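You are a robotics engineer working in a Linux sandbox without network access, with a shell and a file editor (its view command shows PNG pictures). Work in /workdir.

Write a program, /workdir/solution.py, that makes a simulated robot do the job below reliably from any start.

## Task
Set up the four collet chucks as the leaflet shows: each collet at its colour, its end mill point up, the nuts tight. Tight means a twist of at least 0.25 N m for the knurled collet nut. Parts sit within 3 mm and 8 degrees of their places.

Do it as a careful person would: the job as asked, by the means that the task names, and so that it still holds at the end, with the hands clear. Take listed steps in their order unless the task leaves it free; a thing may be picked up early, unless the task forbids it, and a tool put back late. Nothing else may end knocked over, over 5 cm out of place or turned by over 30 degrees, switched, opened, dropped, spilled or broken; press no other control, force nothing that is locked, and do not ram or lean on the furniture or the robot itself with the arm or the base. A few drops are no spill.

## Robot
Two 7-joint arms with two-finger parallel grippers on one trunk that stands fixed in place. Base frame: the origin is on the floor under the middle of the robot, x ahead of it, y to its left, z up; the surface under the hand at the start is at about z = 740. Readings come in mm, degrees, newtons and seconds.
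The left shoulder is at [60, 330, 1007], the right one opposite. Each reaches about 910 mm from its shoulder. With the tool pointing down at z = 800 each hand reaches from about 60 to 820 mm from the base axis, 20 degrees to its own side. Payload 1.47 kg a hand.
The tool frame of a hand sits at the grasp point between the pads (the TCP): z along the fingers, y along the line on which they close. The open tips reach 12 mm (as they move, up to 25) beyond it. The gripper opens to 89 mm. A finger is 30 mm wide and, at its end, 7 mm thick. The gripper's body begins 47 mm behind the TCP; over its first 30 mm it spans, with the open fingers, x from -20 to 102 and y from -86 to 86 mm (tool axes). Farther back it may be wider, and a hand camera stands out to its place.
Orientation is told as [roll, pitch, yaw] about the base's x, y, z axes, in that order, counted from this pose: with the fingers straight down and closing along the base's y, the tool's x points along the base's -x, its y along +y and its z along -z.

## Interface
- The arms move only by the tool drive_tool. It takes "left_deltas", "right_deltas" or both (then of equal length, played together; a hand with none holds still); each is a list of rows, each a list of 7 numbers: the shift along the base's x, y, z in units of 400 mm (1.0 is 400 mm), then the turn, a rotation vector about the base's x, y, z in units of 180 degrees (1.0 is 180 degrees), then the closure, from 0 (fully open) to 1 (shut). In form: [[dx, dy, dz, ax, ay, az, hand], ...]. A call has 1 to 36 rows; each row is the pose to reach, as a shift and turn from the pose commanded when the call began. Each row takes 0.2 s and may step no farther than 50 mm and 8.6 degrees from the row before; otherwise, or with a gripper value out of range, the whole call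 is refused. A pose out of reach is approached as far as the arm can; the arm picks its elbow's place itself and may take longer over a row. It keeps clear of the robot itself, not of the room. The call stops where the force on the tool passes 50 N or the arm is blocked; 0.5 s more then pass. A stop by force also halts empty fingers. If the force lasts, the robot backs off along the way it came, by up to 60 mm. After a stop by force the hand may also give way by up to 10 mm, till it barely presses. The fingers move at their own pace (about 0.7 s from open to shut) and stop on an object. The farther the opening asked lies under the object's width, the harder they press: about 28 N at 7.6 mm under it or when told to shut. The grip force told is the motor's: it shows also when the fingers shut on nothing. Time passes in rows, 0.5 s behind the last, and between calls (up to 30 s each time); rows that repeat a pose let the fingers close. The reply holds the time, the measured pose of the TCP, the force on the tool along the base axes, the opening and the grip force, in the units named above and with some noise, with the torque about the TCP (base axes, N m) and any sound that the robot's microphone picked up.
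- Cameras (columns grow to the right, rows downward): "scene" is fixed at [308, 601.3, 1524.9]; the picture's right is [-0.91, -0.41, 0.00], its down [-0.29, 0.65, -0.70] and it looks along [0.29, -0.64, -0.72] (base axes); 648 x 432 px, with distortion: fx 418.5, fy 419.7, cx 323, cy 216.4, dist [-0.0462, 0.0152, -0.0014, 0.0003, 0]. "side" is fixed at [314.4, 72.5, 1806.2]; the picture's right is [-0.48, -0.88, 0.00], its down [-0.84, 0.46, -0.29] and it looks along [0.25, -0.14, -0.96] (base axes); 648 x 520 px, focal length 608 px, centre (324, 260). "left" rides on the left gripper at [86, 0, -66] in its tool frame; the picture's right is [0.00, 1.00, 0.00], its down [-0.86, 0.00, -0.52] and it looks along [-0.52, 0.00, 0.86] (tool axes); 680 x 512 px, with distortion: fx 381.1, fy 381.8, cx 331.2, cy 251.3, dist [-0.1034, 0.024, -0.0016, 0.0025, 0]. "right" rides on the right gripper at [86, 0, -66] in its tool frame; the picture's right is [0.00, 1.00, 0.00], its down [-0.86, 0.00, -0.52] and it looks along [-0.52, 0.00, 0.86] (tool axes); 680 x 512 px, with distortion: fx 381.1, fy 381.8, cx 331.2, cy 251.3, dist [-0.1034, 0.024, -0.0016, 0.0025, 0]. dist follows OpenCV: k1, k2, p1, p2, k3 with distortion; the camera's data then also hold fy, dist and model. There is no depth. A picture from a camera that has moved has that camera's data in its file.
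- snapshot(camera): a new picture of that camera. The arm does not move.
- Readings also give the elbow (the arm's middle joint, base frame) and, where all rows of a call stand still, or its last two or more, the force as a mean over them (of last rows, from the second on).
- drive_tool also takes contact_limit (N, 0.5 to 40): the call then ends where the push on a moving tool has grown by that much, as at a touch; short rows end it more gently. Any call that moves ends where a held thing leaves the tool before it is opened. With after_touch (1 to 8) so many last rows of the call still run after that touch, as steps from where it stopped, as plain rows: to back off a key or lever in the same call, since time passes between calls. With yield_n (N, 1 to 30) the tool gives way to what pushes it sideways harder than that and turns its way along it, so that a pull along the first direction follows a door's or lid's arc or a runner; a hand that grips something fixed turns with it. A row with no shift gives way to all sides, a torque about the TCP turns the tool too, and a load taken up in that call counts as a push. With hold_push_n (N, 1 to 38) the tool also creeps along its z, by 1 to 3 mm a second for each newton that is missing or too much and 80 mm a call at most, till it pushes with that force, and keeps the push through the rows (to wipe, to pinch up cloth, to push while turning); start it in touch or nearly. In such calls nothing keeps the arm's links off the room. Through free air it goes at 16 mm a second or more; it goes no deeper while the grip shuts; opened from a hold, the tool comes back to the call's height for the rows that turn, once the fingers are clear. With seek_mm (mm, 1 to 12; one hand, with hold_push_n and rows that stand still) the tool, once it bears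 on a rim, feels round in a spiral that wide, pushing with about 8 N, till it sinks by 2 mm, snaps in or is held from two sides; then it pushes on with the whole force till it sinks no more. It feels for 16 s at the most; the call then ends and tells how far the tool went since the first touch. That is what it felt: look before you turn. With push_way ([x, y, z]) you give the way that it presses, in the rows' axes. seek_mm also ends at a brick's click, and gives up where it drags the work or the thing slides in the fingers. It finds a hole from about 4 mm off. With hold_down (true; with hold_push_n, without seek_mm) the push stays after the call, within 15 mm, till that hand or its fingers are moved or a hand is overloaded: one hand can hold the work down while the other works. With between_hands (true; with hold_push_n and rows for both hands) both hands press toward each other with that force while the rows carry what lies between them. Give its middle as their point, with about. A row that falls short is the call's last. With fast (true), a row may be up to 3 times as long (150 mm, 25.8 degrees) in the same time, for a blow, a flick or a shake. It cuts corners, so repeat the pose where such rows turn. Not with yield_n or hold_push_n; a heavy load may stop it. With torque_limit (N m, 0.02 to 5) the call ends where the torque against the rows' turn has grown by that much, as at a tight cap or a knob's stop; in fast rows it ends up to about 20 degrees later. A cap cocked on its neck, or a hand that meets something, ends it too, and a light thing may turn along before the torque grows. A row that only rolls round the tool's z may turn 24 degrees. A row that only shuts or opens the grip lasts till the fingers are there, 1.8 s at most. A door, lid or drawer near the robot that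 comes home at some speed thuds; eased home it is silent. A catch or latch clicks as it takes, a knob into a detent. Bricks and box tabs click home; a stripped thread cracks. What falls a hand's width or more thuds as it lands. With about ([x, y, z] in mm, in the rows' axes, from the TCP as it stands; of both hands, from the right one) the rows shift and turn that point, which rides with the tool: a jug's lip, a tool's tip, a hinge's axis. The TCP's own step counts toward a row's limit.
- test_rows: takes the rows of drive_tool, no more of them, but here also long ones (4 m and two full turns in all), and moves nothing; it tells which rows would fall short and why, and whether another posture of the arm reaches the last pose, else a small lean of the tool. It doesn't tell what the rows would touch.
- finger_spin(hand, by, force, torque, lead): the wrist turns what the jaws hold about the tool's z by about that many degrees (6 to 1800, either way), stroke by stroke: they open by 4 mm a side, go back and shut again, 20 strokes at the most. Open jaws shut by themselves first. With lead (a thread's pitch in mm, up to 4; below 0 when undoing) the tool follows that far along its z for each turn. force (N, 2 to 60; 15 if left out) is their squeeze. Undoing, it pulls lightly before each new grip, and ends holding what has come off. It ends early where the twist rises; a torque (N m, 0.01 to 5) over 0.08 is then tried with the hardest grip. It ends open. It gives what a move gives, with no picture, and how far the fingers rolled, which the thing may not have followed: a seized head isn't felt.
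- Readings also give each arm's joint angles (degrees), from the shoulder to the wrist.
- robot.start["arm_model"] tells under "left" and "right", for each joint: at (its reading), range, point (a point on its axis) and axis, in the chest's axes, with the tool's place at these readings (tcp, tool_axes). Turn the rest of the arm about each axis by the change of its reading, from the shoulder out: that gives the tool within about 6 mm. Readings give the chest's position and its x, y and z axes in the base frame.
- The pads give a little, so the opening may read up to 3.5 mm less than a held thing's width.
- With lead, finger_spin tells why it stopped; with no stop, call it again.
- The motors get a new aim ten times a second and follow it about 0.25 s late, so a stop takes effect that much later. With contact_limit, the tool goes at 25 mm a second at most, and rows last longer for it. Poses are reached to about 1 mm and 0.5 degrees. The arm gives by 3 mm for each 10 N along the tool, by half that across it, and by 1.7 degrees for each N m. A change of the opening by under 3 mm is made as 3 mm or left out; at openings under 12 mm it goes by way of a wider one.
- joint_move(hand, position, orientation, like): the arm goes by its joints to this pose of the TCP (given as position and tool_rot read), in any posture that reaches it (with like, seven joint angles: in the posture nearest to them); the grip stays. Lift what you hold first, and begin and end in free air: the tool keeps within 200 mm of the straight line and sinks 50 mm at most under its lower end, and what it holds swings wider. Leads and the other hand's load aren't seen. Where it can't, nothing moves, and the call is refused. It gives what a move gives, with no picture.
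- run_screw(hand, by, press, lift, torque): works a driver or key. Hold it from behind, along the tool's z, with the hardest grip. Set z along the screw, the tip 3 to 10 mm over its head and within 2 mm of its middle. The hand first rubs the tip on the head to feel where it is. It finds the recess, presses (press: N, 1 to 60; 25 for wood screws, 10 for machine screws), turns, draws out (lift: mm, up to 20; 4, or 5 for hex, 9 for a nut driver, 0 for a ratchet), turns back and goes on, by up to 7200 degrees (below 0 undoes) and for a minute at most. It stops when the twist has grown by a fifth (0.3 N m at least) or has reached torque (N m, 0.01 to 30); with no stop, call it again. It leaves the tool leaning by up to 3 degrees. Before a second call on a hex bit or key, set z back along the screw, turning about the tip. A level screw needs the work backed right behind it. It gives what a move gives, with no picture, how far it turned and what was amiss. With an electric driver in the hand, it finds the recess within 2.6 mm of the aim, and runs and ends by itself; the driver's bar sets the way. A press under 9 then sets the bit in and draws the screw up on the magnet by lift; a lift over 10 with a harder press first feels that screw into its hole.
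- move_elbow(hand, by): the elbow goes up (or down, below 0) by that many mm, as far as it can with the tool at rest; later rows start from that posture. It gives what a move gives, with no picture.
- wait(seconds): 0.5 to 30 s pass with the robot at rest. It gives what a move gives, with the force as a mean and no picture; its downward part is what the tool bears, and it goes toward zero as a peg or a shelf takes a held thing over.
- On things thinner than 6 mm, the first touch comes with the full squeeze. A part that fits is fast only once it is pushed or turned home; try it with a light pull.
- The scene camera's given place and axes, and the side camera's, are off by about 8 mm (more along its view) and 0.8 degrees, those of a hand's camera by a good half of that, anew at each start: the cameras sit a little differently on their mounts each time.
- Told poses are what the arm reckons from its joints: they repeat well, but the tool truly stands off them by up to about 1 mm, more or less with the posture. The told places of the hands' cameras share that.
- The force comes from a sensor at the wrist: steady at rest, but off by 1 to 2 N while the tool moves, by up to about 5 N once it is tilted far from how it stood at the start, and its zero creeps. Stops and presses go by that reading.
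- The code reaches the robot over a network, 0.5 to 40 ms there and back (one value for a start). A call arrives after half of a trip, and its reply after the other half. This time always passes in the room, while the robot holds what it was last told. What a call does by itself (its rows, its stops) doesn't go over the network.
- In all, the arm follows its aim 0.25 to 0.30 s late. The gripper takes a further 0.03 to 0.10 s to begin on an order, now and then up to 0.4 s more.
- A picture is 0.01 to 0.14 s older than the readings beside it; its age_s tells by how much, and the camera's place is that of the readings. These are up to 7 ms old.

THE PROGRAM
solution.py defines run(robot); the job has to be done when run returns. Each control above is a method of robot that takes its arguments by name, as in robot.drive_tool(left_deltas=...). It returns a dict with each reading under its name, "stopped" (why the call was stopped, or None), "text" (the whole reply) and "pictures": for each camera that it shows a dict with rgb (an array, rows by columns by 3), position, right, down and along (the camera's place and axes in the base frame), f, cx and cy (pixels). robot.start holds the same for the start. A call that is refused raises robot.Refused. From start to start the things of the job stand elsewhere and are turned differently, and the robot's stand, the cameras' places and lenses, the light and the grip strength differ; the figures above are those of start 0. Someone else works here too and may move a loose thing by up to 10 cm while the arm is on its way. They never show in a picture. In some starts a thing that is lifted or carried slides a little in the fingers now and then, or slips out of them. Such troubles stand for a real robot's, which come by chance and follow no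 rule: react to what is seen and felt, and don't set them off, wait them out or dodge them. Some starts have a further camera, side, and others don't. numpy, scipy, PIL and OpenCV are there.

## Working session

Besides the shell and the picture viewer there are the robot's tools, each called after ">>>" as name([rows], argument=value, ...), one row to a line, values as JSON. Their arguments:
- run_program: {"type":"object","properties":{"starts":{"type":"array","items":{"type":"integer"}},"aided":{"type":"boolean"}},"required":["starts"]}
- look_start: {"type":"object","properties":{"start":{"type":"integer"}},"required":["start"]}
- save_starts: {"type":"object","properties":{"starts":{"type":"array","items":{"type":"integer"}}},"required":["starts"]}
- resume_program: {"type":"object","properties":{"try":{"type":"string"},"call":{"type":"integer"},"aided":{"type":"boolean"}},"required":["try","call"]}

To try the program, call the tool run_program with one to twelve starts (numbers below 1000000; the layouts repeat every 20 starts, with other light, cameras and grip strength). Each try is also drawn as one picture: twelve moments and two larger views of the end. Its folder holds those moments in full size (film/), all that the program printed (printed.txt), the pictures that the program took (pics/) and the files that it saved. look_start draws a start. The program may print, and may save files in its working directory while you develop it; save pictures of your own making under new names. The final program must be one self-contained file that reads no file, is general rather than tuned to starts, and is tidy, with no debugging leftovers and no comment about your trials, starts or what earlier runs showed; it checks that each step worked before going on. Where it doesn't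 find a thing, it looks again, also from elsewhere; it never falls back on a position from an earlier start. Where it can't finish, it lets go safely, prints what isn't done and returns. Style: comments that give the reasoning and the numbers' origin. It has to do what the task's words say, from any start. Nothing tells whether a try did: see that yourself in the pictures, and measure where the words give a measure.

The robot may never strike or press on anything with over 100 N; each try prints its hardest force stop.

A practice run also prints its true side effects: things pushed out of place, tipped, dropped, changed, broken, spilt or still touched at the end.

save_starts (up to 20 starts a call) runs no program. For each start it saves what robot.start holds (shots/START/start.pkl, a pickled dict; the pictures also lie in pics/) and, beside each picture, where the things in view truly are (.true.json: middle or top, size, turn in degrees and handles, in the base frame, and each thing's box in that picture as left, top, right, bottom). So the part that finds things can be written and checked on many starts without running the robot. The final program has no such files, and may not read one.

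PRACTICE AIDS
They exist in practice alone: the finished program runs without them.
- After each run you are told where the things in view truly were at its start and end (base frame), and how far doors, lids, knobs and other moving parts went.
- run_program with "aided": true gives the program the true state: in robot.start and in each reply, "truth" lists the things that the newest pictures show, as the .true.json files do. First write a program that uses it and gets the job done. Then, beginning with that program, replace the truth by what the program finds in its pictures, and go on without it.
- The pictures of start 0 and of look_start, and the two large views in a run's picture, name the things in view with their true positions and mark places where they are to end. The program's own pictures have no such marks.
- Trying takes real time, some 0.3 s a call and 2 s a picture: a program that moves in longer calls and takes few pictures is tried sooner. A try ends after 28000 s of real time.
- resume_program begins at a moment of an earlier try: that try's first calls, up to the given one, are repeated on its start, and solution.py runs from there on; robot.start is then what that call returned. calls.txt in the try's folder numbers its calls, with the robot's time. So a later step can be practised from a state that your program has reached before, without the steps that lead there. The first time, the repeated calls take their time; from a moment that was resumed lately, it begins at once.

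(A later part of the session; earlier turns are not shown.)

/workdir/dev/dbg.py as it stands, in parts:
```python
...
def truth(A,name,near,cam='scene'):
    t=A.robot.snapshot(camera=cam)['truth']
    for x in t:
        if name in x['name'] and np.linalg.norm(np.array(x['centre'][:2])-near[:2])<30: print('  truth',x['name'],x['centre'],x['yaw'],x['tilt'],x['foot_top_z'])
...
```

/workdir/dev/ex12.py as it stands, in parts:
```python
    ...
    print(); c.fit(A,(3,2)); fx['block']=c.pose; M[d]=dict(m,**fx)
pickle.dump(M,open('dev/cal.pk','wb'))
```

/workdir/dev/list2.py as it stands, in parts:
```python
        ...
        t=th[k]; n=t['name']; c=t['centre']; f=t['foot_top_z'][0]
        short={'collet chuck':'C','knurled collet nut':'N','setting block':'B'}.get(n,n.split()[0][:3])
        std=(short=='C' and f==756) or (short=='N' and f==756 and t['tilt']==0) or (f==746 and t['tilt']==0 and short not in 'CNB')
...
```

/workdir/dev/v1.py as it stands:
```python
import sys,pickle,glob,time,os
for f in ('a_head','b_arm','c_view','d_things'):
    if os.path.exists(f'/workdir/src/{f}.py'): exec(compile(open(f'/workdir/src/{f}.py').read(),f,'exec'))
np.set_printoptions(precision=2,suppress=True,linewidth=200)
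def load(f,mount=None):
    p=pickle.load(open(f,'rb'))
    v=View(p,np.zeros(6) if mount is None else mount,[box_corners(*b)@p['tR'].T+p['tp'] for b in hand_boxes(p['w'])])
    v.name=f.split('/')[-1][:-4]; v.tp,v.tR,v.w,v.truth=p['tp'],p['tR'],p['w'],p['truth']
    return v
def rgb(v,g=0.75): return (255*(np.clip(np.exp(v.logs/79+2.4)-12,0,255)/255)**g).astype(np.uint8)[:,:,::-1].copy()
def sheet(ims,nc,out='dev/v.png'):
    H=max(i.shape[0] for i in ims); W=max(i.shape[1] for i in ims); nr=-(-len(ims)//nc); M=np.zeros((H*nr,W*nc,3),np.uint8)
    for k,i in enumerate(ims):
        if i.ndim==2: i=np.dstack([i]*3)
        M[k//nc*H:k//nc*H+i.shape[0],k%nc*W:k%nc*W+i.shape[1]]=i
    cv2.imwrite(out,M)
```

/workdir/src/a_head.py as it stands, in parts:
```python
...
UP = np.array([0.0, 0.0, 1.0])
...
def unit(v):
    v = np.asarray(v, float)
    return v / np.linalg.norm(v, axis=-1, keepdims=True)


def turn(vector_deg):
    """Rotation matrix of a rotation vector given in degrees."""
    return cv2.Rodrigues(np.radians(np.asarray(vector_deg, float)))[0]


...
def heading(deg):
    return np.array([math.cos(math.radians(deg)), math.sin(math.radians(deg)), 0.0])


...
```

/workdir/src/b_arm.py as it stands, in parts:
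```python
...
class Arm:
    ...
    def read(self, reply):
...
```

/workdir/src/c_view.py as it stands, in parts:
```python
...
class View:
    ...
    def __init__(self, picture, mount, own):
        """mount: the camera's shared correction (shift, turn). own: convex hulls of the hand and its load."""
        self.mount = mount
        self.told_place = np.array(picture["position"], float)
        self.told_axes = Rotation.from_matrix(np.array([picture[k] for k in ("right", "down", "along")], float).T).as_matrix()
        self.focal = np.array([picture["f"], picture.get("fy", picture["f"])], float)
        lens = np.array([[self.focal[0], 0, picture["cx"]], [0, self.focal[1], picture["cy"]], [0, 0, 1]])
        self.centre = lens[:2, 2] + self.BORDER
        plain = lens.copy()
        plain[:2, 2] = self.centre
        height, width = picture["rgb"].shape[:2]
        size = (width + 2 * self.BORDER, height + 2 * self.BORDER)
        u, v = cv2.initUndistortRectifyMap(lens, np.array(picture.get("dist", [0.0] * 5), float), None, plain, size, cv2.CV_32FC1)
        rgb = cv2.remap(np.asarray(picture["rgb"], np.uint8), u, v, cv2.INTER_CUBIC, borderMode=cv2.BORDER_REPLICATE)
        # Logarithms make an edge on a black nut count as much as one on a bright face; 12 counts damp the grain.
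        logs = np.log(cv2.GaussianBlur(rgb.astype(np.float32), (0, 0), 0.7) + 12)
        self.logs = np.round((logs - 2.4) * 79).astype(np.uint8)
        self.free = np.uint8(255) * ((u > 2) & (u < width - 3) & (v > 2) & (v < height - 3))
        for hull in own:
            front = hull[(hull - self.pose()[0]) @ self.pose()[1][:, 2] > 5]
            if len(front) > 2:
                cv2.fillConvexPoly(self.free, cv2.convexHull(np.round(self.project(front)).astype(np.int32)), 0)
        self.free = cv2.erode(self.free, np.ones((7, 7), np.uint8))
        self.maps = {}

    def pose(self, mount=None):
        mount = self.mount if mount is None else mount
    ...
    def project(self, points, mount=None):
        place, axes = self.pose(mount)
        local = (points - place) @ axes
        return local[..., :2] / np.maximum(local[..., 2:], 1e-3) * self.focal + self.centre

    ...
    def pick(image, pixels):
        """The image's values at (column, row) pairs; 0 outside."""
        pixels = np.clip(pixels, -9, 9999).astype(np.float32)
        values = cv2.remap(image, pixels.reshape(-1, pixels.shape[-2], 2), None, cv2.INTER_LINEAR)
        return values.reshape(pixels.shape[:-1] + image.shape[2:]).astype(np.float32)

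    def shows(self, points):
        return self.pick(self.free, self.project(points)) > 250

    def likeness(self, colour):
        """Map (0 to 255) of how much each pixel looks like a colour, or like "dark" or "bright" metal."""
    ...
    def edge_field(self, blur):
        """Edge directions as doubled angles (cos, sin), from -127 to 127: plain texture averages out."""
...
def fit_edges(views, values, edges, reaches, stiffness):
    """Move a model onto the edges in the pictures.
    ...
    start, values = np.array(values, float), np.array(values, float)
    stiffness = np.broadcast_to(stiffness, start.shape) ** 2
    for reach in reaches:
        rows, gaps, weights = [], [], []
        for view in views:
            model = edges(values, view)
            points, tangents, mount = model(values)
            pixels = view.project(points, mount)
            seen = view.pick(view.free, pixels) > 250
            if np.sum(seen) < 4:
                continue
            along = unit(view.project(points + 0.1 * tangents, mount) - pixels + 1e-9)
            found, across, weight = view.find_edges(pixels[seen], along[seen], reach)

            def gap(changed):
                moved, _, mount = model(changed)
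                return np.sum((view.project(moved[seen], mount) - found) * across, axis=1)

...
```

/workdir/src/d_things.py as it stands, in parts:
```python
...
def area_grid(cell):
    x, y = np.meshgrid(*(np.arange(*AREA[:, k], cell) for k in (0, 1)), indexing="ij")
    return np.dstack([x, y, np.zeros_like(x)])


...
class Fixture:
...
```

View /workdir/dev/v.png

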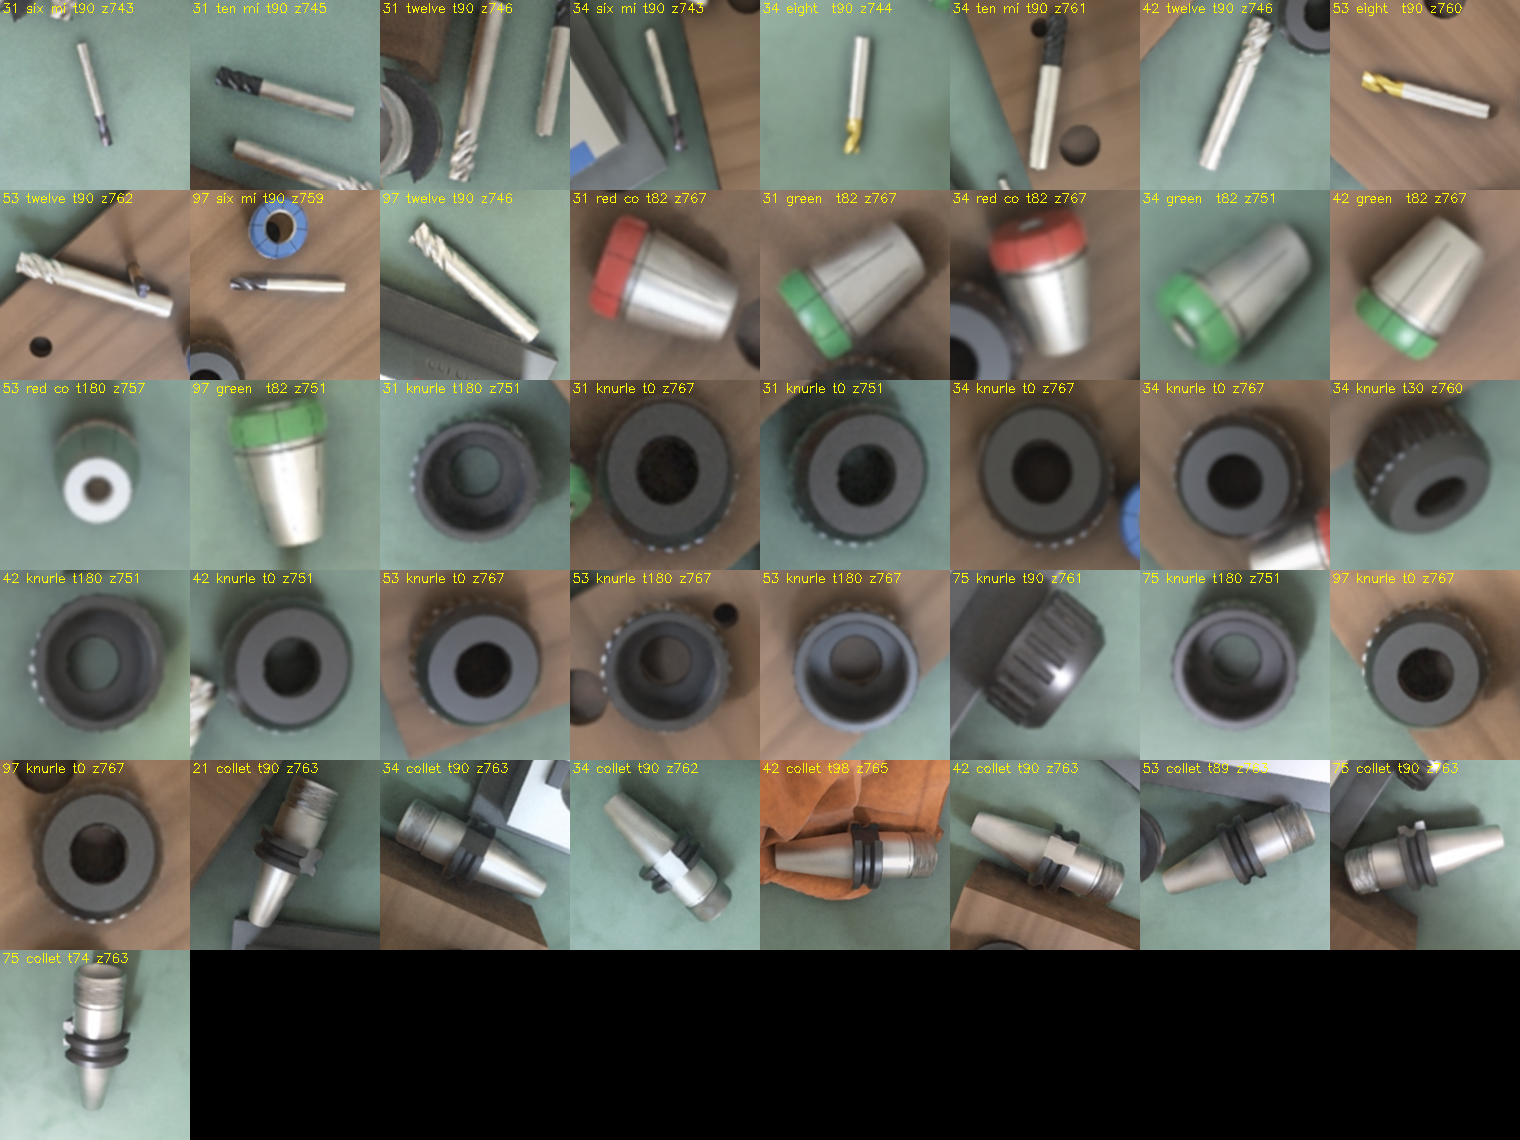

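```bash
cd /workdir; python3 - <<'E'
s=open('/workdir/src/c_view.py').read()
s=s.replace('''    def shows(self, points):
        return self.pick(self.free, self.project(points)) > 250
''','''    def hide_behind(self, fixtures):
        """Note for each pixel the height under which a fixture's top hides things (in mm over 700)."""
        self.cover = 255 - self.free
        for fixture in fixtures:
            corners = fixture.corners()
            if np.all((corners - self.pose()[0]) @ self.pose()[1][:, 2] > 20):
                face = cv2.fillConvexPoly(np.zeros_like(self.free), np.round(self.project(corners)).astype(np.int32), round(fixture.top - 701))
                self.cover = np.maximum(self.cover, face)

    def shows(self, points, pixels=None):
        pixels = self.project(points) if pixels is None else pixels
        return self.pick(255 - self.cover, pixels) > np.maximum(955 - points[..., 2], 1)
''').replace('''        self.maps = {}

    def pose''','''        self.cover, self.maps = 255 - self.free, {}

    def pose''').replace("seen = view.pick(view.free, pixels) > 250\n            if np","seen = view.shows(points, pixels)\n            if np")
open('/workdir/src/c_view.py','w').write(s)
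E
cat > src/e_parts.py <<'E'

# ---------------------------------------------------------------- the parts

def frames_about(axis, toward):
    """Rows: the direction across each axis that is nearest to toward, the other one across, and the axis."""
    first = unit(toward - np.sum(toward * axis, axis=-1, keepdims=True) * axis + 1e-7 * np.array([1, 2, 3]))
    return np.stack([first, np.cross(axis, first), axis], axis=-2)


class Shape:
    """A turned part. Its outline runs round the cut through one wall as (height over the foot, radius, mark);
    a mark names the colour of the face that follows, with "|" in front where the corner shows as a circle."""

    ANGLE_STEP, EDGE_POINTS, FACE_POINTS = 6, 72, 24

    def __init__(self, kind, outline, markers):
        self.kind, self.markers = kind, markers   # markers: (colour, height, radius) of patches that give the part away
        self.outline = np.array([corner[:2] for corner in outline], float)
        self.length, self.radius = self.outline.max(0)
        self.marks = [corner[2] for corner in outline]
        self.colours = sorted({mark.strip("|") for mark in self.marks} - {""})
        # The cut as a raster of quarter millimetres, a little lean so that no face hides itself.
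        self.solid = cv2.fillPoly(np.zeros((round(4 * self.length) + 9, round(4 * self.radius) + 9), np.uint8),
                                  [np.round(4 * self.outline[:, ::-1] + [0, 4]).astype(np.int32)], 1)
        self.solid = cv2.erode(self.solid, np.ones((3, 3), np.uint8))
        aspects = [self.aspect(math.radians(angle)) for angle in range(0, 181, self.ANGLE_STEP)]
        self.edges, self.faces, self.face_weights = (np.array(column, np.float32) for column in zip(*aspects))

    def aspect(self, angle):
        """What shows from this angle off the axis: points with tangents on edges, points on each colour's faces."""
        eye = np.array([math.sin(angle) + 1e-6, 0, math.cos(angle)])

        def ring(height, radius, turns):
            return np.c_[radius * np.cos(turns), radius * np.sin(turns), height + 0 * turns]

        def in_sight(points, count):
            way = points[:, None, :3] + np.arange(1.0, self.length + 40)[:, None] * eye
            cell = np.round(4 * np.dstack([way[..., 2] + 1, np.hypot(way[..., 0], way[..., 1])])).astype(int)
            cell = np.clip(cell, 0, np.array(self.solid.shape) - 1)
            kept = points[~self.solid[cell[..., 0], cell[..., 1]].any(axis=1)]
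            if not len(kept):
                return np.zeros((count, points.shape[1])), 0
            return kept[np.linspace(0, len(kept) - 1, count).astype(int)], len(kept)

        edges, faces = [], {colour: [] for colour in self.colours}
        for a, b, mark in zip(self.outline, np.roll(self.outline, -1, axis=0), self.marks):
            if mark.startswith("|"):
                turns = np.linspace(0, 2 * np.pi, round(2 * np.pi * a[1]), endpoint=False)
                edges.append(np.c_[ring(*a, turns), -np.sin(turns), np.cos(turns), 0 * turns])
            rise, widening = unit(b - a)
            heights, radii = np.linspace(a, b, round(np.linalg.norm(b - a)) + 2)[1:-1].T
            grazing = widening * eye[2] / (rise * eye[0]) if rise > 0 else 2
            if abs(grazing) < 1:   # the two lines along which the eye grazes a cone
                for side in np.array([-1, 1]) * math.acos(grazing):
                    tangent = [widening * math.cos(side), widening * math.sin(side), rise]
                    edges.append(np.c_[ring(heights, radii, side + 0 * radii), np.tile(tangent, (len(radii), 1))])
            if mark.strip("|"):
                turns = np.linspace(0, 2 * np.pi, 23, endpoint=False)
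                turns = turns[rise * np.cos(turns) * eye[0] - widening * eye[2] > 0.35]
                faces[mark.strip("|")] += [ring(h, r, turns) for h, r in zip(heights, radii)]
        patches = [in_sight(np.vstack(faces[colour]), self.FACE_POINTS) for colour in self.colours]
        return in_sight(np.vstack(edges), self.EDGE_POINTS)[0], [p for p, _ in patches], [min(1, n / 30) for _, n in patches]

    def facing(self, view, feet, axes):
        """For parts at these poses: which aspect the view has of each, and that aspect's frame."""
        toward = unit(view.pose()[0] - feet - axes * self.length / 2)
        angle = np.degrees(np.arccos(np.clip(np.sum(toward * axes, axis=-1), -1, 1)))
        return np.round(angle / self.ANGLE_STEP).astype(int), frames_about(axes, toward)

    def rate(self, views, feet, axes, blur):
        """How well each pose explains the pictures: the agreement of the edges and that of the colours, up to 1 each."""
        edge_sum = edge_count = colour_sum = colour_count = 0.0
        for view in views:
            aspect, frames = self.facing(view, feet, axes)
            frames, edges = frames.astype(np.float32), self.edges[aspect]
            points = feet[:, None] + edges[..., :3] @ frames
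            pixels = view.project(points)
            du, dv = np.moveaxis(view.project(points + 0.1 * edges[..., 3:] @ frames) - pixels, -1, 0)
            field = (view.pick(view.edge_field(blur), pixels) - 128) / 127
            agreement = (field[..., 0] * (dv * dv - du * du) - 2 * field[..., 1] * du * dv) / (du * du + dv * dv + 1e-9)
            seen = view.shows(points, pixels)
            edge_sum, edge_count = edge_sum + np.mean(agreement * seen, axis=1), edge_count + np.mean(seen, axis=1)
            for k, colour in enumerate(self.colours):
                points = feet[:, None] + self.faces[aspect, k] @ frames
                pixels = view.project(points)
                seen = view.shows(points, pixels) * self.face_weights[aspect, k, None]
                if colour == "bright":   # an upright shank mirrors the bench instead of the ceiling
                    seen *= np.clip(1.1 - axes[:, 2:] ** 2 * (self.kind != "collet"), 0, 1)
                colour_sum = colour_sum + np.mean(view.pick(view.likeness(colour), pixels) * seen, axis=1) / 255
                colour_count = colour_count + np.mean(seen, axis=1)
        # Half a view of nothing is counted in, so that little evidence can't make a high mark.
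        return edge_sum / (edge_count + 0.5), colour_sum / (colour_count + 0.5)

    def surface(self, foot, axis, count=12):
        """Points all over the outside, at most 5 mm apart along the axis."""
        rising = self.outline[:self.outline[:, 0].argmax() + 1]
        heights = np.linspace(0.01, self.length - 0.01, round(self.length / 5) + 2)
        turns = np.linspace(0, 2 * np.pi, count, endpoint=False)
        across = np.c_[np.cos(turns), np.sin(turns)] @ frames_about(axis, UP)[:2]
        return (foot + heights[:, None, None] * axis + np.interp(heights, *rising.T)[:, None, None] * across).reshape(-1, 3)


def make_shapes():
    """Sizes in mm, measured in calibrated pictures of the parts."""
    shapes = {
        "chuck": Shape("chuck", [(0, 4, ""), (0, 8, "|bright"), (48, 15.9, "|"), (48, 23, "|dark"), (53.5, 23, "|"), (57, 19.5, ""),
                                 (60.5, 23, "|dark"), (66, 23, "|dark"), (66, 16, "|bright"), (89, 16, "|"), (104, 16, "|"),
                                 (104, 13, "|"), (72, 8, ""), (72, 4, "")], [("dark", 57, 16)]),
        "nut": Shape("nut", [(0, 16.5, "|dark"), (0, 20, "|"), (1.5, 21, "dark"), (15, 21, "dark"), (22, 17, "|dark"), (22, 9, "|"),
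                             (18, 9, "|"), (18, 16.5, "dark")], [("dark", 11, 16)])}
    for colour, bore, length, flutes, coat in zip(COLOURS, (6, 8, 10, 12), (57, 63, 72, 83), (13, 19, 22, 26), ("dark", "gold", "dark", "bright")):
        r = bore / 2
        shapes[f"{colour} collet"] = Shape(
            "collet", [(0, r, "|bright"), (0, 9, "|"), (25, 12.5, ""), (27, 12, "|" + colour), (31, 12.5, colour), (34, 11, "|" + colour),
                       (34, r + 1, "|"), (33, r, "")], [(colour, 31, 9), ("bright", 0, 7)])
        shapes[f"{colour} mill"] = Shape(
            "mill", [(0, 0, ""), (0, r, "|bright"), (length - flutes, r, "|" + coat), (length, r, "|" + coat), (length, 0, "")],
            [(coat, length - flutes / 2, r)])
    return shapes


class Part:
    def __init__(self, name, shape, foot, axis):
        self.name, self.shape, self.foot, self.axis = name, shape, np.array(foot, float), unit(axis)
        self.score = 0.0

    def at(self, height):
        return self.foot + height * self.axis

    def middle(self):
        return self.at(self.shape.length / 2)

    def fit(self, views, reaches, stiffness=(0.3, 0.3, 0.3, 0.05, 0.05)):
        """Move the part onto the edges in the views: its middle along x, y and z, and two tilts."""
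        shape, middle, axis = self.shape, self.middle(), self.axis
        across = frames_about(axis, UP)[:2]

        def pose(values):
            tilted = turn(values[3:] @ across) @ axis
            return middle + values[:3] - tilted * shape.length / 2, tilted

        def edges(values, view):
            aspect, frame = shape.facing(view, *pose(values))
            local = shape.edges[aspect]

            def model(changed):
                foot, tilted = pose(changed)
                moved = frames_about(tilted, frame[0])
                return foot + local[:, :3] @ moved, local[:, 3:] @ moved, view.mount
            return model

        self.foot, self.axis = pose(fit_edges(views, np.zeros(5), edges, reaches, stiffness)[0])
        self.rate(views)

    def rate(self, views):
        self.edge, self.colour = (float(mark[0]) for mark in self.shape.rate(views, self.foot[None], self.axis[None], 1.0))
        self.score = self.edge + 0.4 * self.colour


def best_views(views, point, count=5):
    """The nearest views that show a point and its surroundings."""
    around = point + 20 * np.array([[0, 0, 0], [1, 0, 0], [-1, 0, 0], [0, 1, 0], [0, -1, 0]])
    ranked = [(np.linalg.norm(view.pose()[0] - point) / share, k) for k, view in enumerate(views)
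              for share in [view.shows(around).mean()] if share > 0.5]
    return [views[k] for _, k in sorted(ranked)[:count]]


def marker_spots(views, colour, radius, count, centre=None, reach=None):
    """Places in space where the views agree on a patch of this colour and size, the clearest first."""
    cell = 3.0
    low, high = AREA if centre is None else (centre[:2] - reach, centre[:2] + reach)
    size = tuple(int(n) for n in (high - low)[::-1] / cell)
    heights = np.arange(TABLE + 3, 905, 6.0)
    layers = []
    for z in heights:
        total, seen = np.zeros(size[::-1], np.float32), np.zeros(size[::-1], np.float32)
        for view in views:
            place, axes = view.pose()
            lens = np.array([[view.focal[0], 0, view.centre[0]], [0, view.focal[1], view.centre[1]], [0, 0, 1]])
            plane = lens @ axes.T @ np.c_[[0, cell, 0], [cell, 0, 0], np.r_[low, z] - place]
            shown = cv2.warpPerspective(view.cover, plane, size, flags=cv2.WARP_INVERSE_MAP, borderValue=255) < z - 700
            total += shown * cv2.warpPerspective(view.likeness(colour), plane, size, flags=cv2.WARP_INVERSE_MAP | cv2.INTER_LINEAR)
            seen += shown
        mean = total / (255 * (seen + 0.7))
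        inner, outer = (cv2.GaussianBlur(mean, (0, 0), k * radius / cell) for k in (0.65, 1.6))
        layers.append((inner - 0.9 * outer) * (seen > 1))
    volume = np.array(layers)
    span = 2 * round(max(radius, 6) / cell) + 1
    peaks = np.argwhere((volume == ndimage.maximum_filter(volume, (5, span, span))) & (volume > 0.04))
    peaks = peaks[np.argsort(-volume[tuple(peaks.T)])[:count]]
    return [(np.array([*(low + cell * peak[1:]), heights[peak[0]]]), volume[tuple(peak)]) for peak in peaks]


def search_pose(name, shape, views, spot, height):
    """The part's likeliest pose, given that the point at this height on its axis lies near the spot.
    Many guesses climb side by side, and the weaker ones drop out round by round."""
    rng = np.random.default_rng(0)
    k = np.arange(90) + 0.5
    sphere = np.array([np.sqrt(1 - (1 - k / 45) ** 2) * np.cos(2.4 * k), np.sqrt(1 - (1 - k / 45) ** 2) * np.sin(2.4 * k), 1 - k / 45]).T
    axes = np.vstack([sphere, [heading(yaw) for yaw in range(0, 360, 9)], [UP] * 6, [-UP] * 6])
    points = np.tile(spot, (len(axes), 1))
    lever = max(height, shape.length - height, 25)
    for tries, shift, blur, keep in ((10, 4.0, 3.0, 40), (24, 3.0, 3.0, 20), (32, 1.8, 1.0, 10), (40, 1.0, 1.0, 3)):
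        noise = shift * rng.normal(size=(len(axes), tries, 7))
        noise[:, 0] = 0
        new_axes = unit(axes[:, None] + noise[..., :3] / lever * (tries > 10))
        new_points = points[:, None] + noise[..., 3:6] + noise[..., 6:] * axes[:, None] * lever / 35
        feet = new_points - height * new_axes
        edge, colour = shape.rate(views, feet.reshape(-1, 3), new_axes.reshape(-1, 3), blur)
        lowest = np.minimum(feet[..., 2], feet[..., 2] + shape.length * new_axes[..., 2])
        score = (edge + 0.4 * colour).reshape(-1, tries) - 0.02 * np.maximum(TABLE - 2 - lowest, 0)
        kept = np.argsort(-score.max(axis=1))[:keep]
        axes, points = (array[kept, score.argmax(axis=1)[kept]] for array in (new_axes, new_points))
    parts = [Part(name, shape, point - height * axis, axis) for point, axis in zip(points, axes)]
    for part in parts:
        part.fit(views, (3, 2, 1.5))
    return max(parts, key=lambda part: part.score)
E
sed -i "s/'d_things')/'d_things','e_parts')/" dev/v1.py
cat >> dev/v1.py <<'E'
NAMES={'collet chuck':'chuck','knurled collet nut':'nut','six millimetre end mill':'red mill','eight millimetre end mill':'yellow mill','ten millimetre end mill':'green mill','twelve millimetre end mill':'blue mill'}
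def nm(t): return NAMES.get(t['name'],t['name'])
def scene(d,tags):
    M=pickle.load(open('dev/cal.pk','rb'))[d]; fx=[Fixture(n,M[n]) for n in('block','tray','rack')]
    V=[load(f,M[f.split('/')[-1].split('_')[0]]) for f in sorted(glob.glob(f'{d}/*_[{tags}][0-9]*.pkl'))]
    for v in V: v.hide_behind(fx)
    return V,fx
def crop(v,p,size=190,draw=True):
    c=p.middle(); dist=np.linalg.norm(v.pose()[0]-c); r=(p.shape.length/2+14)*381/dist*(1.2 if p.shape.kind=='nut' else 1); u=v.project(c); k=size/2/r
    im=cv2.warpAffine(rgb(v),np.array([[k,0,size/2-u[0]*k],[0,k,size/2-u[1]*k]]),(size,size),flags=cv2.INTER_CUBIC)
    if draw:
        a,f=p.shape.facing(v,p.foot,p.axis); P=p.foot+p.shape.edges[a][:,:3]@f
        for q in (v.project(P[v.shows(P)])-u)*k+size/2: cv2.circle(im,(int(round(q[0])),int(round(q[1]))),1,(0,255,255),-1)
    return im
def label(im,t,y=12): cv2.putText(im,t,(2,y),0,0.4,(0,0,0),3); cv2.putText(im,t,(2,y),0,0.4,(255,255,255),1); return im
E
cat > dev/ex14.py <<'E'
exec(open('dev/v1.py').read())
t0=time.time(); S=make_shapes(); print('shapes',time.time()-t0)
d=sys.argv[1]; V,fx=scene(d,sys.argv[2]); th=pickle.load(open(d+('/truth.pk' if 's' in sys.argv[2] else '/truth2.pk'),'rb'))
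ims=[]
for name,sh in S.items():
    col,h,r=sh.markers[0]
    t0=time.time(); spots=marker_spots(V,col,r,{'chuck':14,'nut':14,'collet':5,'mill':8}[sh.kind]); t1=time.time(); F=[]
    for sp,val in spots:
        W=best_views(V,sp)
        if len(W)<2: continue
        p=search_pose(name,sh,W,sp,h); p.val=val; p.rank=len(F); p.W=W; F.append(p)
    print(name,'t',round(t1-t0,1),round(time.time()-t1,1))
    F.sort(key=lambda p:-p.score)
    for p in F[:6 if sh.kind in('chuck','nut') else 2]:
        c=[(np.linalg.norm(p.middle()-t['centre']),k) for k,t in enumerate(th) if nm(t)==name]; e,k=min(c) if c else (99,0)
        tilt=math.degrees(math.acos(p.axis[2]))
        print(f'   {p.rank} {p.val:.2f} n{len(p.W)} s {p.score:.2f} e {p.edge:.2f} c {p.colour:.2f} tilt {tilt:.0f}',p.middle()-th[k]['centre'] if e<15 else p.middle().round(),f"T{th[k]['tilt']}" if e<15 else '--')
        ims.append(label(crop(p.W[0],p),f'{name} {p.score:.2f} {"ok" if e<15 else "--"}'))
sheet(ims,7)
E
python3 dev/ex14.py runs/013_start31 t
```

```text
shapes 0.9165284633636475
chuck t 0.5 1.8
   8 0.31 n4 s 0.67 e 0.48 c 0.48 tilt 0 [ 0.12 -0.06 -0.46] T0
   4 0.37 n4 s 0.45 e 0.21 c 0.60 tilt 162 [ 566. -350.  790.] --
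   5 0.34 n2 s 0.42 e 0.18 c 0.61 tilt 122 [204. 413. 761.] --
   3 0.37 n2 s 0.40 e 0.16 c 0.59 tilt 122 [ 205. -381.  766.] --
   9 0.31 n2 s 0.38 e 0.11 c 0.68 tilt 55 [251.  69. 803.] --
   10 0.31 n2 s 0.37 e 0.11 c 0.66 tilt 124 [260.  60. 830.] --
nut t 0.3 1.3
   4 0.37 n4 s 0.90 e 0.65 c 0.61 tilt 1 [-0.27 -0.01 -1.07] T0
   2 0.38 n4 s 0.90 e 0.68 c 0.55 tilt 3 [-0.36 -1.04 -0.82] T0
   1 0.39 n5 s 0.85 e 0.57 c 0.68 tilt 179 [-0.28 -0.03 -0.96] T180
   5 0.34 n2 s 0.76 e 0.49 c 0.67 tilt 53 [198. 409. 743.] --
   0 0.41 n2 s 0.74 e 0.48 c 0.67 tilt 179 [ 480. -481.  750.] --
   12 0.31 n2 s 0.74 e 0.43 c 0.76 tilt 53 [203.  85. 750.] --
red collet t 0.3 0.5
   0 0.30 n4 s 0.73 e 0.45 c 0.70 tilt 81 [-0.54  0.01 -0.63] T82
   1 0.24 n4 s 0.54 e 0.33 c 0.54 tilt 99 [ 490. -166.  794.] --
red mill t 0.3 1.1
   2 0.36 n5 s 0.76 e 0.45 c 0.78 tilt 91 [561.  81. 746.] --
   3 0.35 n5 s 0.76 e 0.45 c 0.78 tilt 90 [561.  81. 746.] --
yellow collet t 0.3 0.5
   0 0.34 n2 s 0.79 e 0.50 c 0.72 tilt 6 [ 1.03 -1.13 -0.06] T0
   1 0.24 n5 s 0.66 e 0.41 c 0.62 tilt 92 [ 578. -162.  792.] --
yellow mill t 0.3 0.9
   3 0.28 n5 s 0.69 e 0.47 c 0.55 tilt 92 [ 560. -177.  800.] --
   1 0.33 n5 s 0.69 e 0.49 c 0.51 tilt 89 [ 561. -177.  800.] --
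green collet t 0.3 0.6
   2 0.29 n4 s 0.77 e 0.48 c 0.73 tilt 81 [-0.33  0.39 -0.62] T82
   0 0.29 n5 s 0.66 e 0.39 c 0.68 tilt 96 [ 636. -158.  793.] --
green mill t 0.3 1.0
   0 0.40 n5 s 0.71 e 0.47 c 0.61 tilt 90 [-0.61 -0.   -0.9 ] T90
   6 0.35 n4 s 0.59 e 0.27 c 0.79 tilt 28 [ 717. -129.  773.] --
blue collet t 0.3 0.5
   1 0.31 n3 s 0.91 e 0.58 c 0.82 tilt 6 [ 0.53 -0.58 -0.43] T0
   0 0.33 n4 s 0.55 e 0.25 c 0.75 tilt 58 [ 695. -175.  787.] --
blue mill t 0.3 0.9
   2 0.34 n3 s 0.64 e 0.39 c 0.63 tilt 52 [ 743. -134.  779.] --
   3 0.33 n3 s 0.63 e 0.39 c 0.61 tilt 34 [ 747. -145.  770.] --
```

View /workdir/dev/v.png

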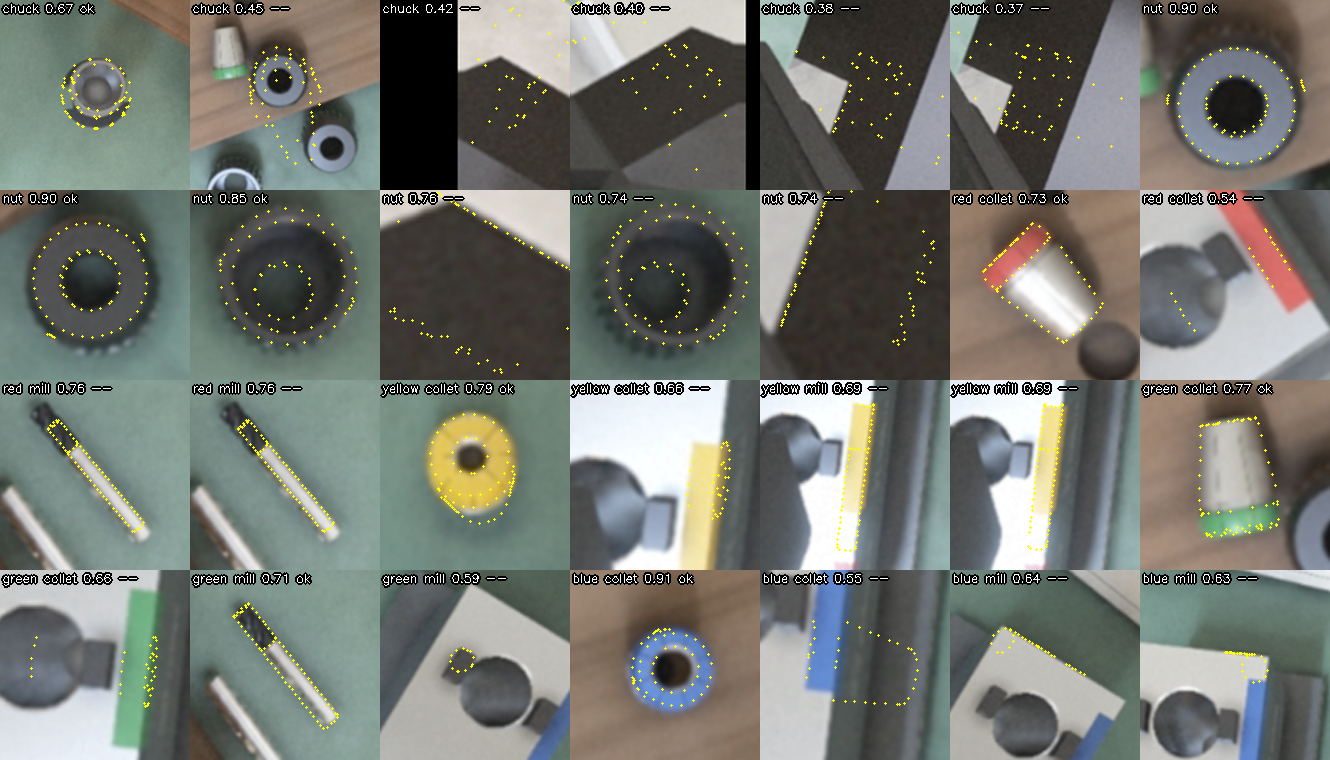

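```bash
cd /workdir; cat > dev/ex15.py <<'E'
# empirical ring maps: mean edge agreement for each (height, radius) ring over truth-posed parts
exec(open('dev/v1.py').read())
S=make_shapes(); M=pickle.load(open('dev/cal.pk','rb'))
acc={}; inst=[]
for d in M:
  for tags,tf in(('so','truth.pk'),('tc','truth2.pk')):
    if not os.path.exists(f'{d}/{tf}'): continue
    th=pickle.load(open(f'{d}/{tf}','rb')); V,fx=scene(d,tags)
    for t in th:
        name=nm(t)
        if name not in S or t['centre'][2]<735: continue
        sh=S[name]; c=np.array(t['centre'],float); W=best_views(V,c+UP*sh.length/2*(t['tilt']<3))
        if len(W)<2: continue
        if t['tilt'] in(0,180): ax=UP*(1 if t['tilt']==0 else -1); p=Part(name,sh,c-ax*sh.length/2,ax); p.fit(W,(2,1.5),(1,1,30,30,30))
        else:
            A=np.array([heading(y)*math.sin(math.radians(t['tilt']))+UP*math.cos(math.radians(t['tilt'])) for y in range(0,360,2)])
            e,col=sh.rate(W,c-A*sh.length/2,A,1.0); ax=A[(e+.4*col).argmax()]; p=Part(name,sh,c-ax*sh.length/2,ax); p.fit(W,(2,1.5),(5,5,30,1,1))
        inst.append((d,tags,name,p.foot,p.axis,t['tilt'],p.edge,p.colour))
        key=(sh.kind if sh.kind!='mill' else name,'up' if t['tilt']<40 else 'down' if t['tilt']>140 else 'lie')
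        ss,rr=np.meshgrid(np.arange(-4,sh.length+4,.5),np.arange(.5,sh.radius+4,.25),indexing='ij')
        for v in W:
            if np.linalg.norm(v.pose()[0]-c)>330: continue
            a,f=sh.facing(v,p.foot,p.axis); ang=a*6
            # near half of the ring for side views, whole ring for end views
            turns=np.linspace(-1,1,13)*(1.1 if 35<ang<145 else 2.9)
            rad=np.c_[np.cos(turns),np.sin(turns)]@f[:2]; tan=np.c_[-np.sin(turns),np.cos(turns)]@f[:2]
            P=p.foot+ss[...,None,None]*p.axis+rr[...,None,None]*rad; px=v.project(P); du,dv=np.moveaxis(v.project(P+.1*tan)-px,-1,0)
            nrm=np.hypot(du,dv); n=np.stack([-dv/nrm,du/nrm],-1)
            g=np.abs(v.pick(v.logs,px+.7*n)-v.pick(v.logs,px-.7*n)).mean(-1)/79/1.4; seen=v.shows(P,px)
            A=acc.setdefault(key,[0,0]); A[0]=A[0]+(np.minimum(g,.2)*seen).sum(-1); A[1]=A[1]+seen.sum(-1)
pickle.dump(inst,open('dev/inst.pk','wb')); pickle.dump(acc,open('dev/acc.pk','wb'))
import collections; G=collections.defaultdict(list)
for d,tags,name,f,a,tl,e,c in inst: G[(name if 'mill' in name else S[name].kind,'up' if tl<40 else 'down' if tl>140 else 'lie')].append((e,c))
for k in sorted(G): a=np.array(G[k]); print(k,len(a),np.percentile(a[:,0],[0,10,50]),np.percentile(a[:,1],[0,10,50]))
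ims=[]
for key in [('nut','up'),('nut','down'),('collet','up'),('collet','lie'),('chuck','up'),('chuck','lie')]:
    A=acc[key]; m=A[0]/(A[1]+20); sh=S[key[0] if key[0]!='collet' else 'green collet']; k=8 if key[0]=='chuck' else 12
    im=cv2.applyColorMap(np.uint8(255*m/m.max()),cv2.COLORMAP_INFERNO); im=cv2.resize(im,None,fx=k/4,fy=k/2,interpolation=cv2.INTER_CUBIC)
    cv2.polylines(im,[np.round((sh.outline[:,::-1]+[-.375,4.25])*k).astype(np.int32)],True,(0,255,0),1)
    ims.append(label(im[::-1].copy(),str(key)))
sheet(ims,6)
E
time python3 dev/ex15.py
```

```text
('blue mill', 'lie') 5 [0.35 0.41 0.52] [0.35 0.42 0.55]
('blue mill', 'up') 14 [0.23 0.28 0.33] [0.17 0.27 0.32]
('chuck', 'lie') 10 [0.29 0.3  0.32] [0.36 0.39 0.51]
('chuck', 'up') 64 [0.33 0.44 0.51] [0.4  0.47 0.59]
('collet', 'down') 2 [0.61 0.61 0.63] [0.3  0.33 0.43]
('collet', 'lie') 9 [0.34 0.38 0.44] [0.58 0.63 0.75]
('collet', 'up') 64 [0.41 0.51 0.59] [0.54 0.63 0.78]
('green mill', 'lie') 2 [0.42 0.43 0.48] [0.56 0.58 0.68]
('green mill', 'up') 17 [0.37 0.38 0.44] [0.57 0.71 0.76]
('nut', 'down') 6 [0.57 0.57 0.59] [0.42 0.47 0.65]
('nut', 'lie') 1 [0.46 0.46 0.46] [0.75 0.75 0.75]
('nut', 'up') 49 [0.59 0.62 0.68] [0.44 0.49 0.56]
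('red mill', 'lie') 4 [0.39 0.39 0.43] [0.41 0.42 0.46]
('red mill', 'up') 15 [0.27 0.29 0.32] [0.32 0.36 0.42]
('yellow mill', 'lie') 4 [0.41 0.44 0.52] [0.59 0.6  0.67]
('yellow mill', 'up') 15 [0.28 0.31 0.36] [0.66 0.74 0.77]
real	0m35.366s
user	0m36.894s
sys	0m1.186s
```

View /workdir/dev/v.png

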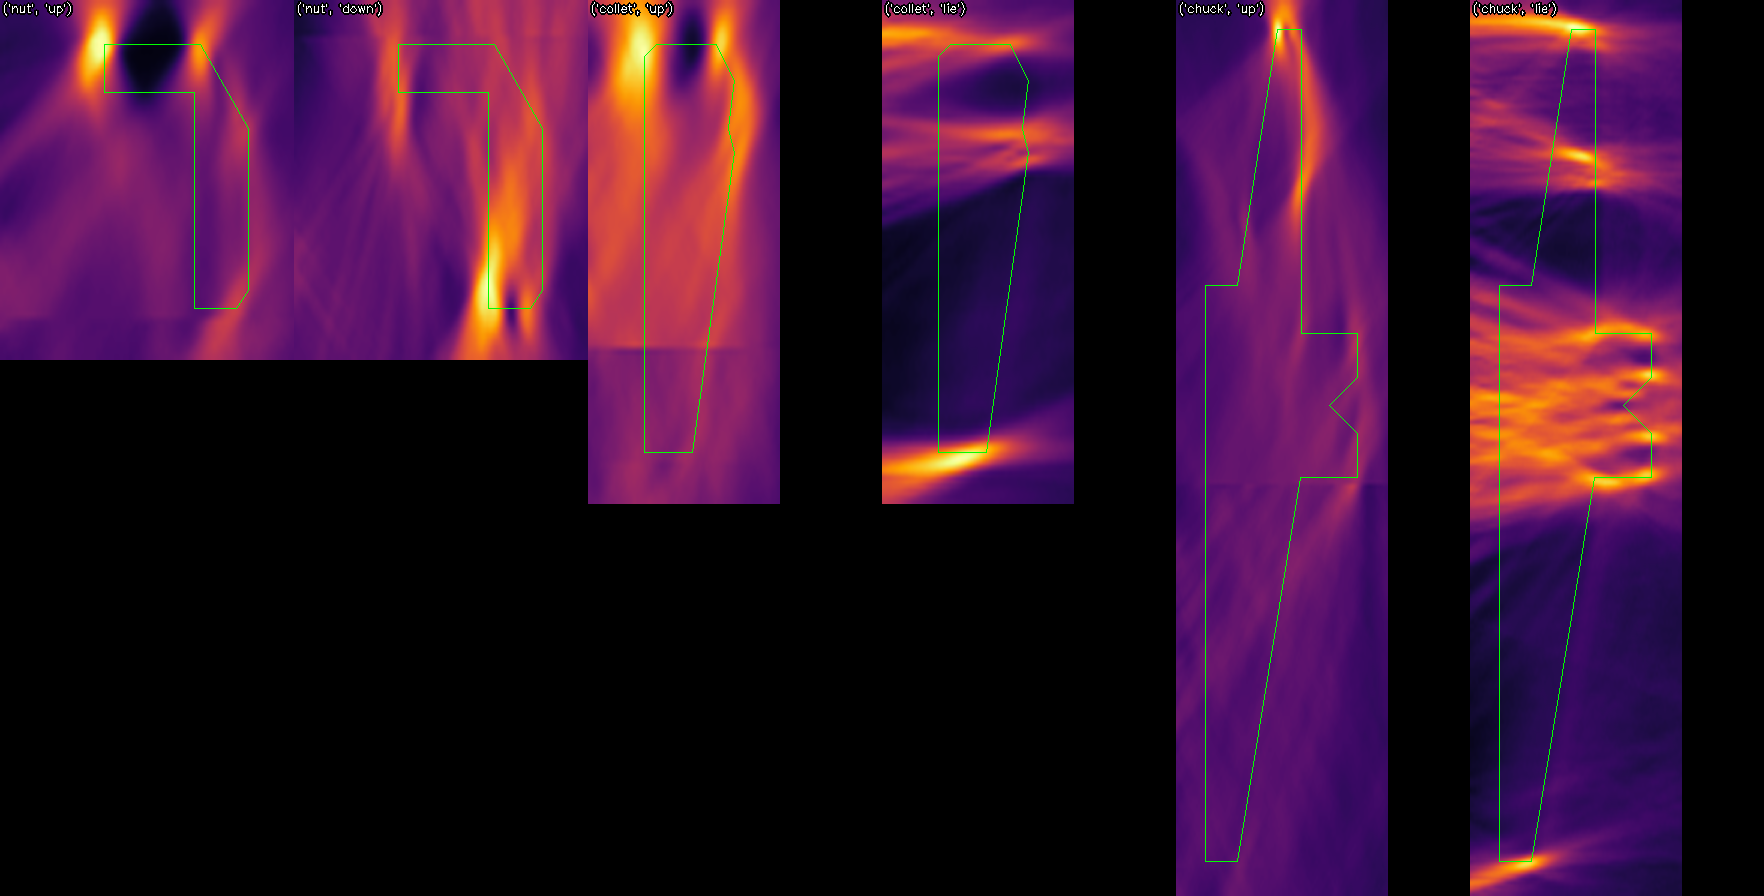

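```bash
cd /workdir; cat > dev/ex16.py <<'E'
exec(open('dev/v1.py').read())
M=pickle.load(open('dev/cal.pk','rb')); ims=[]
for d in M:
    V,fx=scene(d,'s'); g=area_grid(4.0)+UP*TABLE; mat=0; n=0; pale=0
    for v in V:
        px=v.project(g); s=v.shows(g,px); n=n+s; mat=np.maximum(mat,s*v.pick(v.likeness('mat'),px)); pale=pale+s*v.pick(v.likeness('bright'),px)
    im=np.dstack([pale/np.maximum(n,1),mat,(n>0)*60+(n>1)*60]).astype(np.uint8)
    ims.append(label(cv2.resize(im[::-1,::-1],None,fx=1.3,fy=1.3),d[-8:]))
sheet(ims,3)
E
python3 dev/ex16.py
```

```text
(no output)
```

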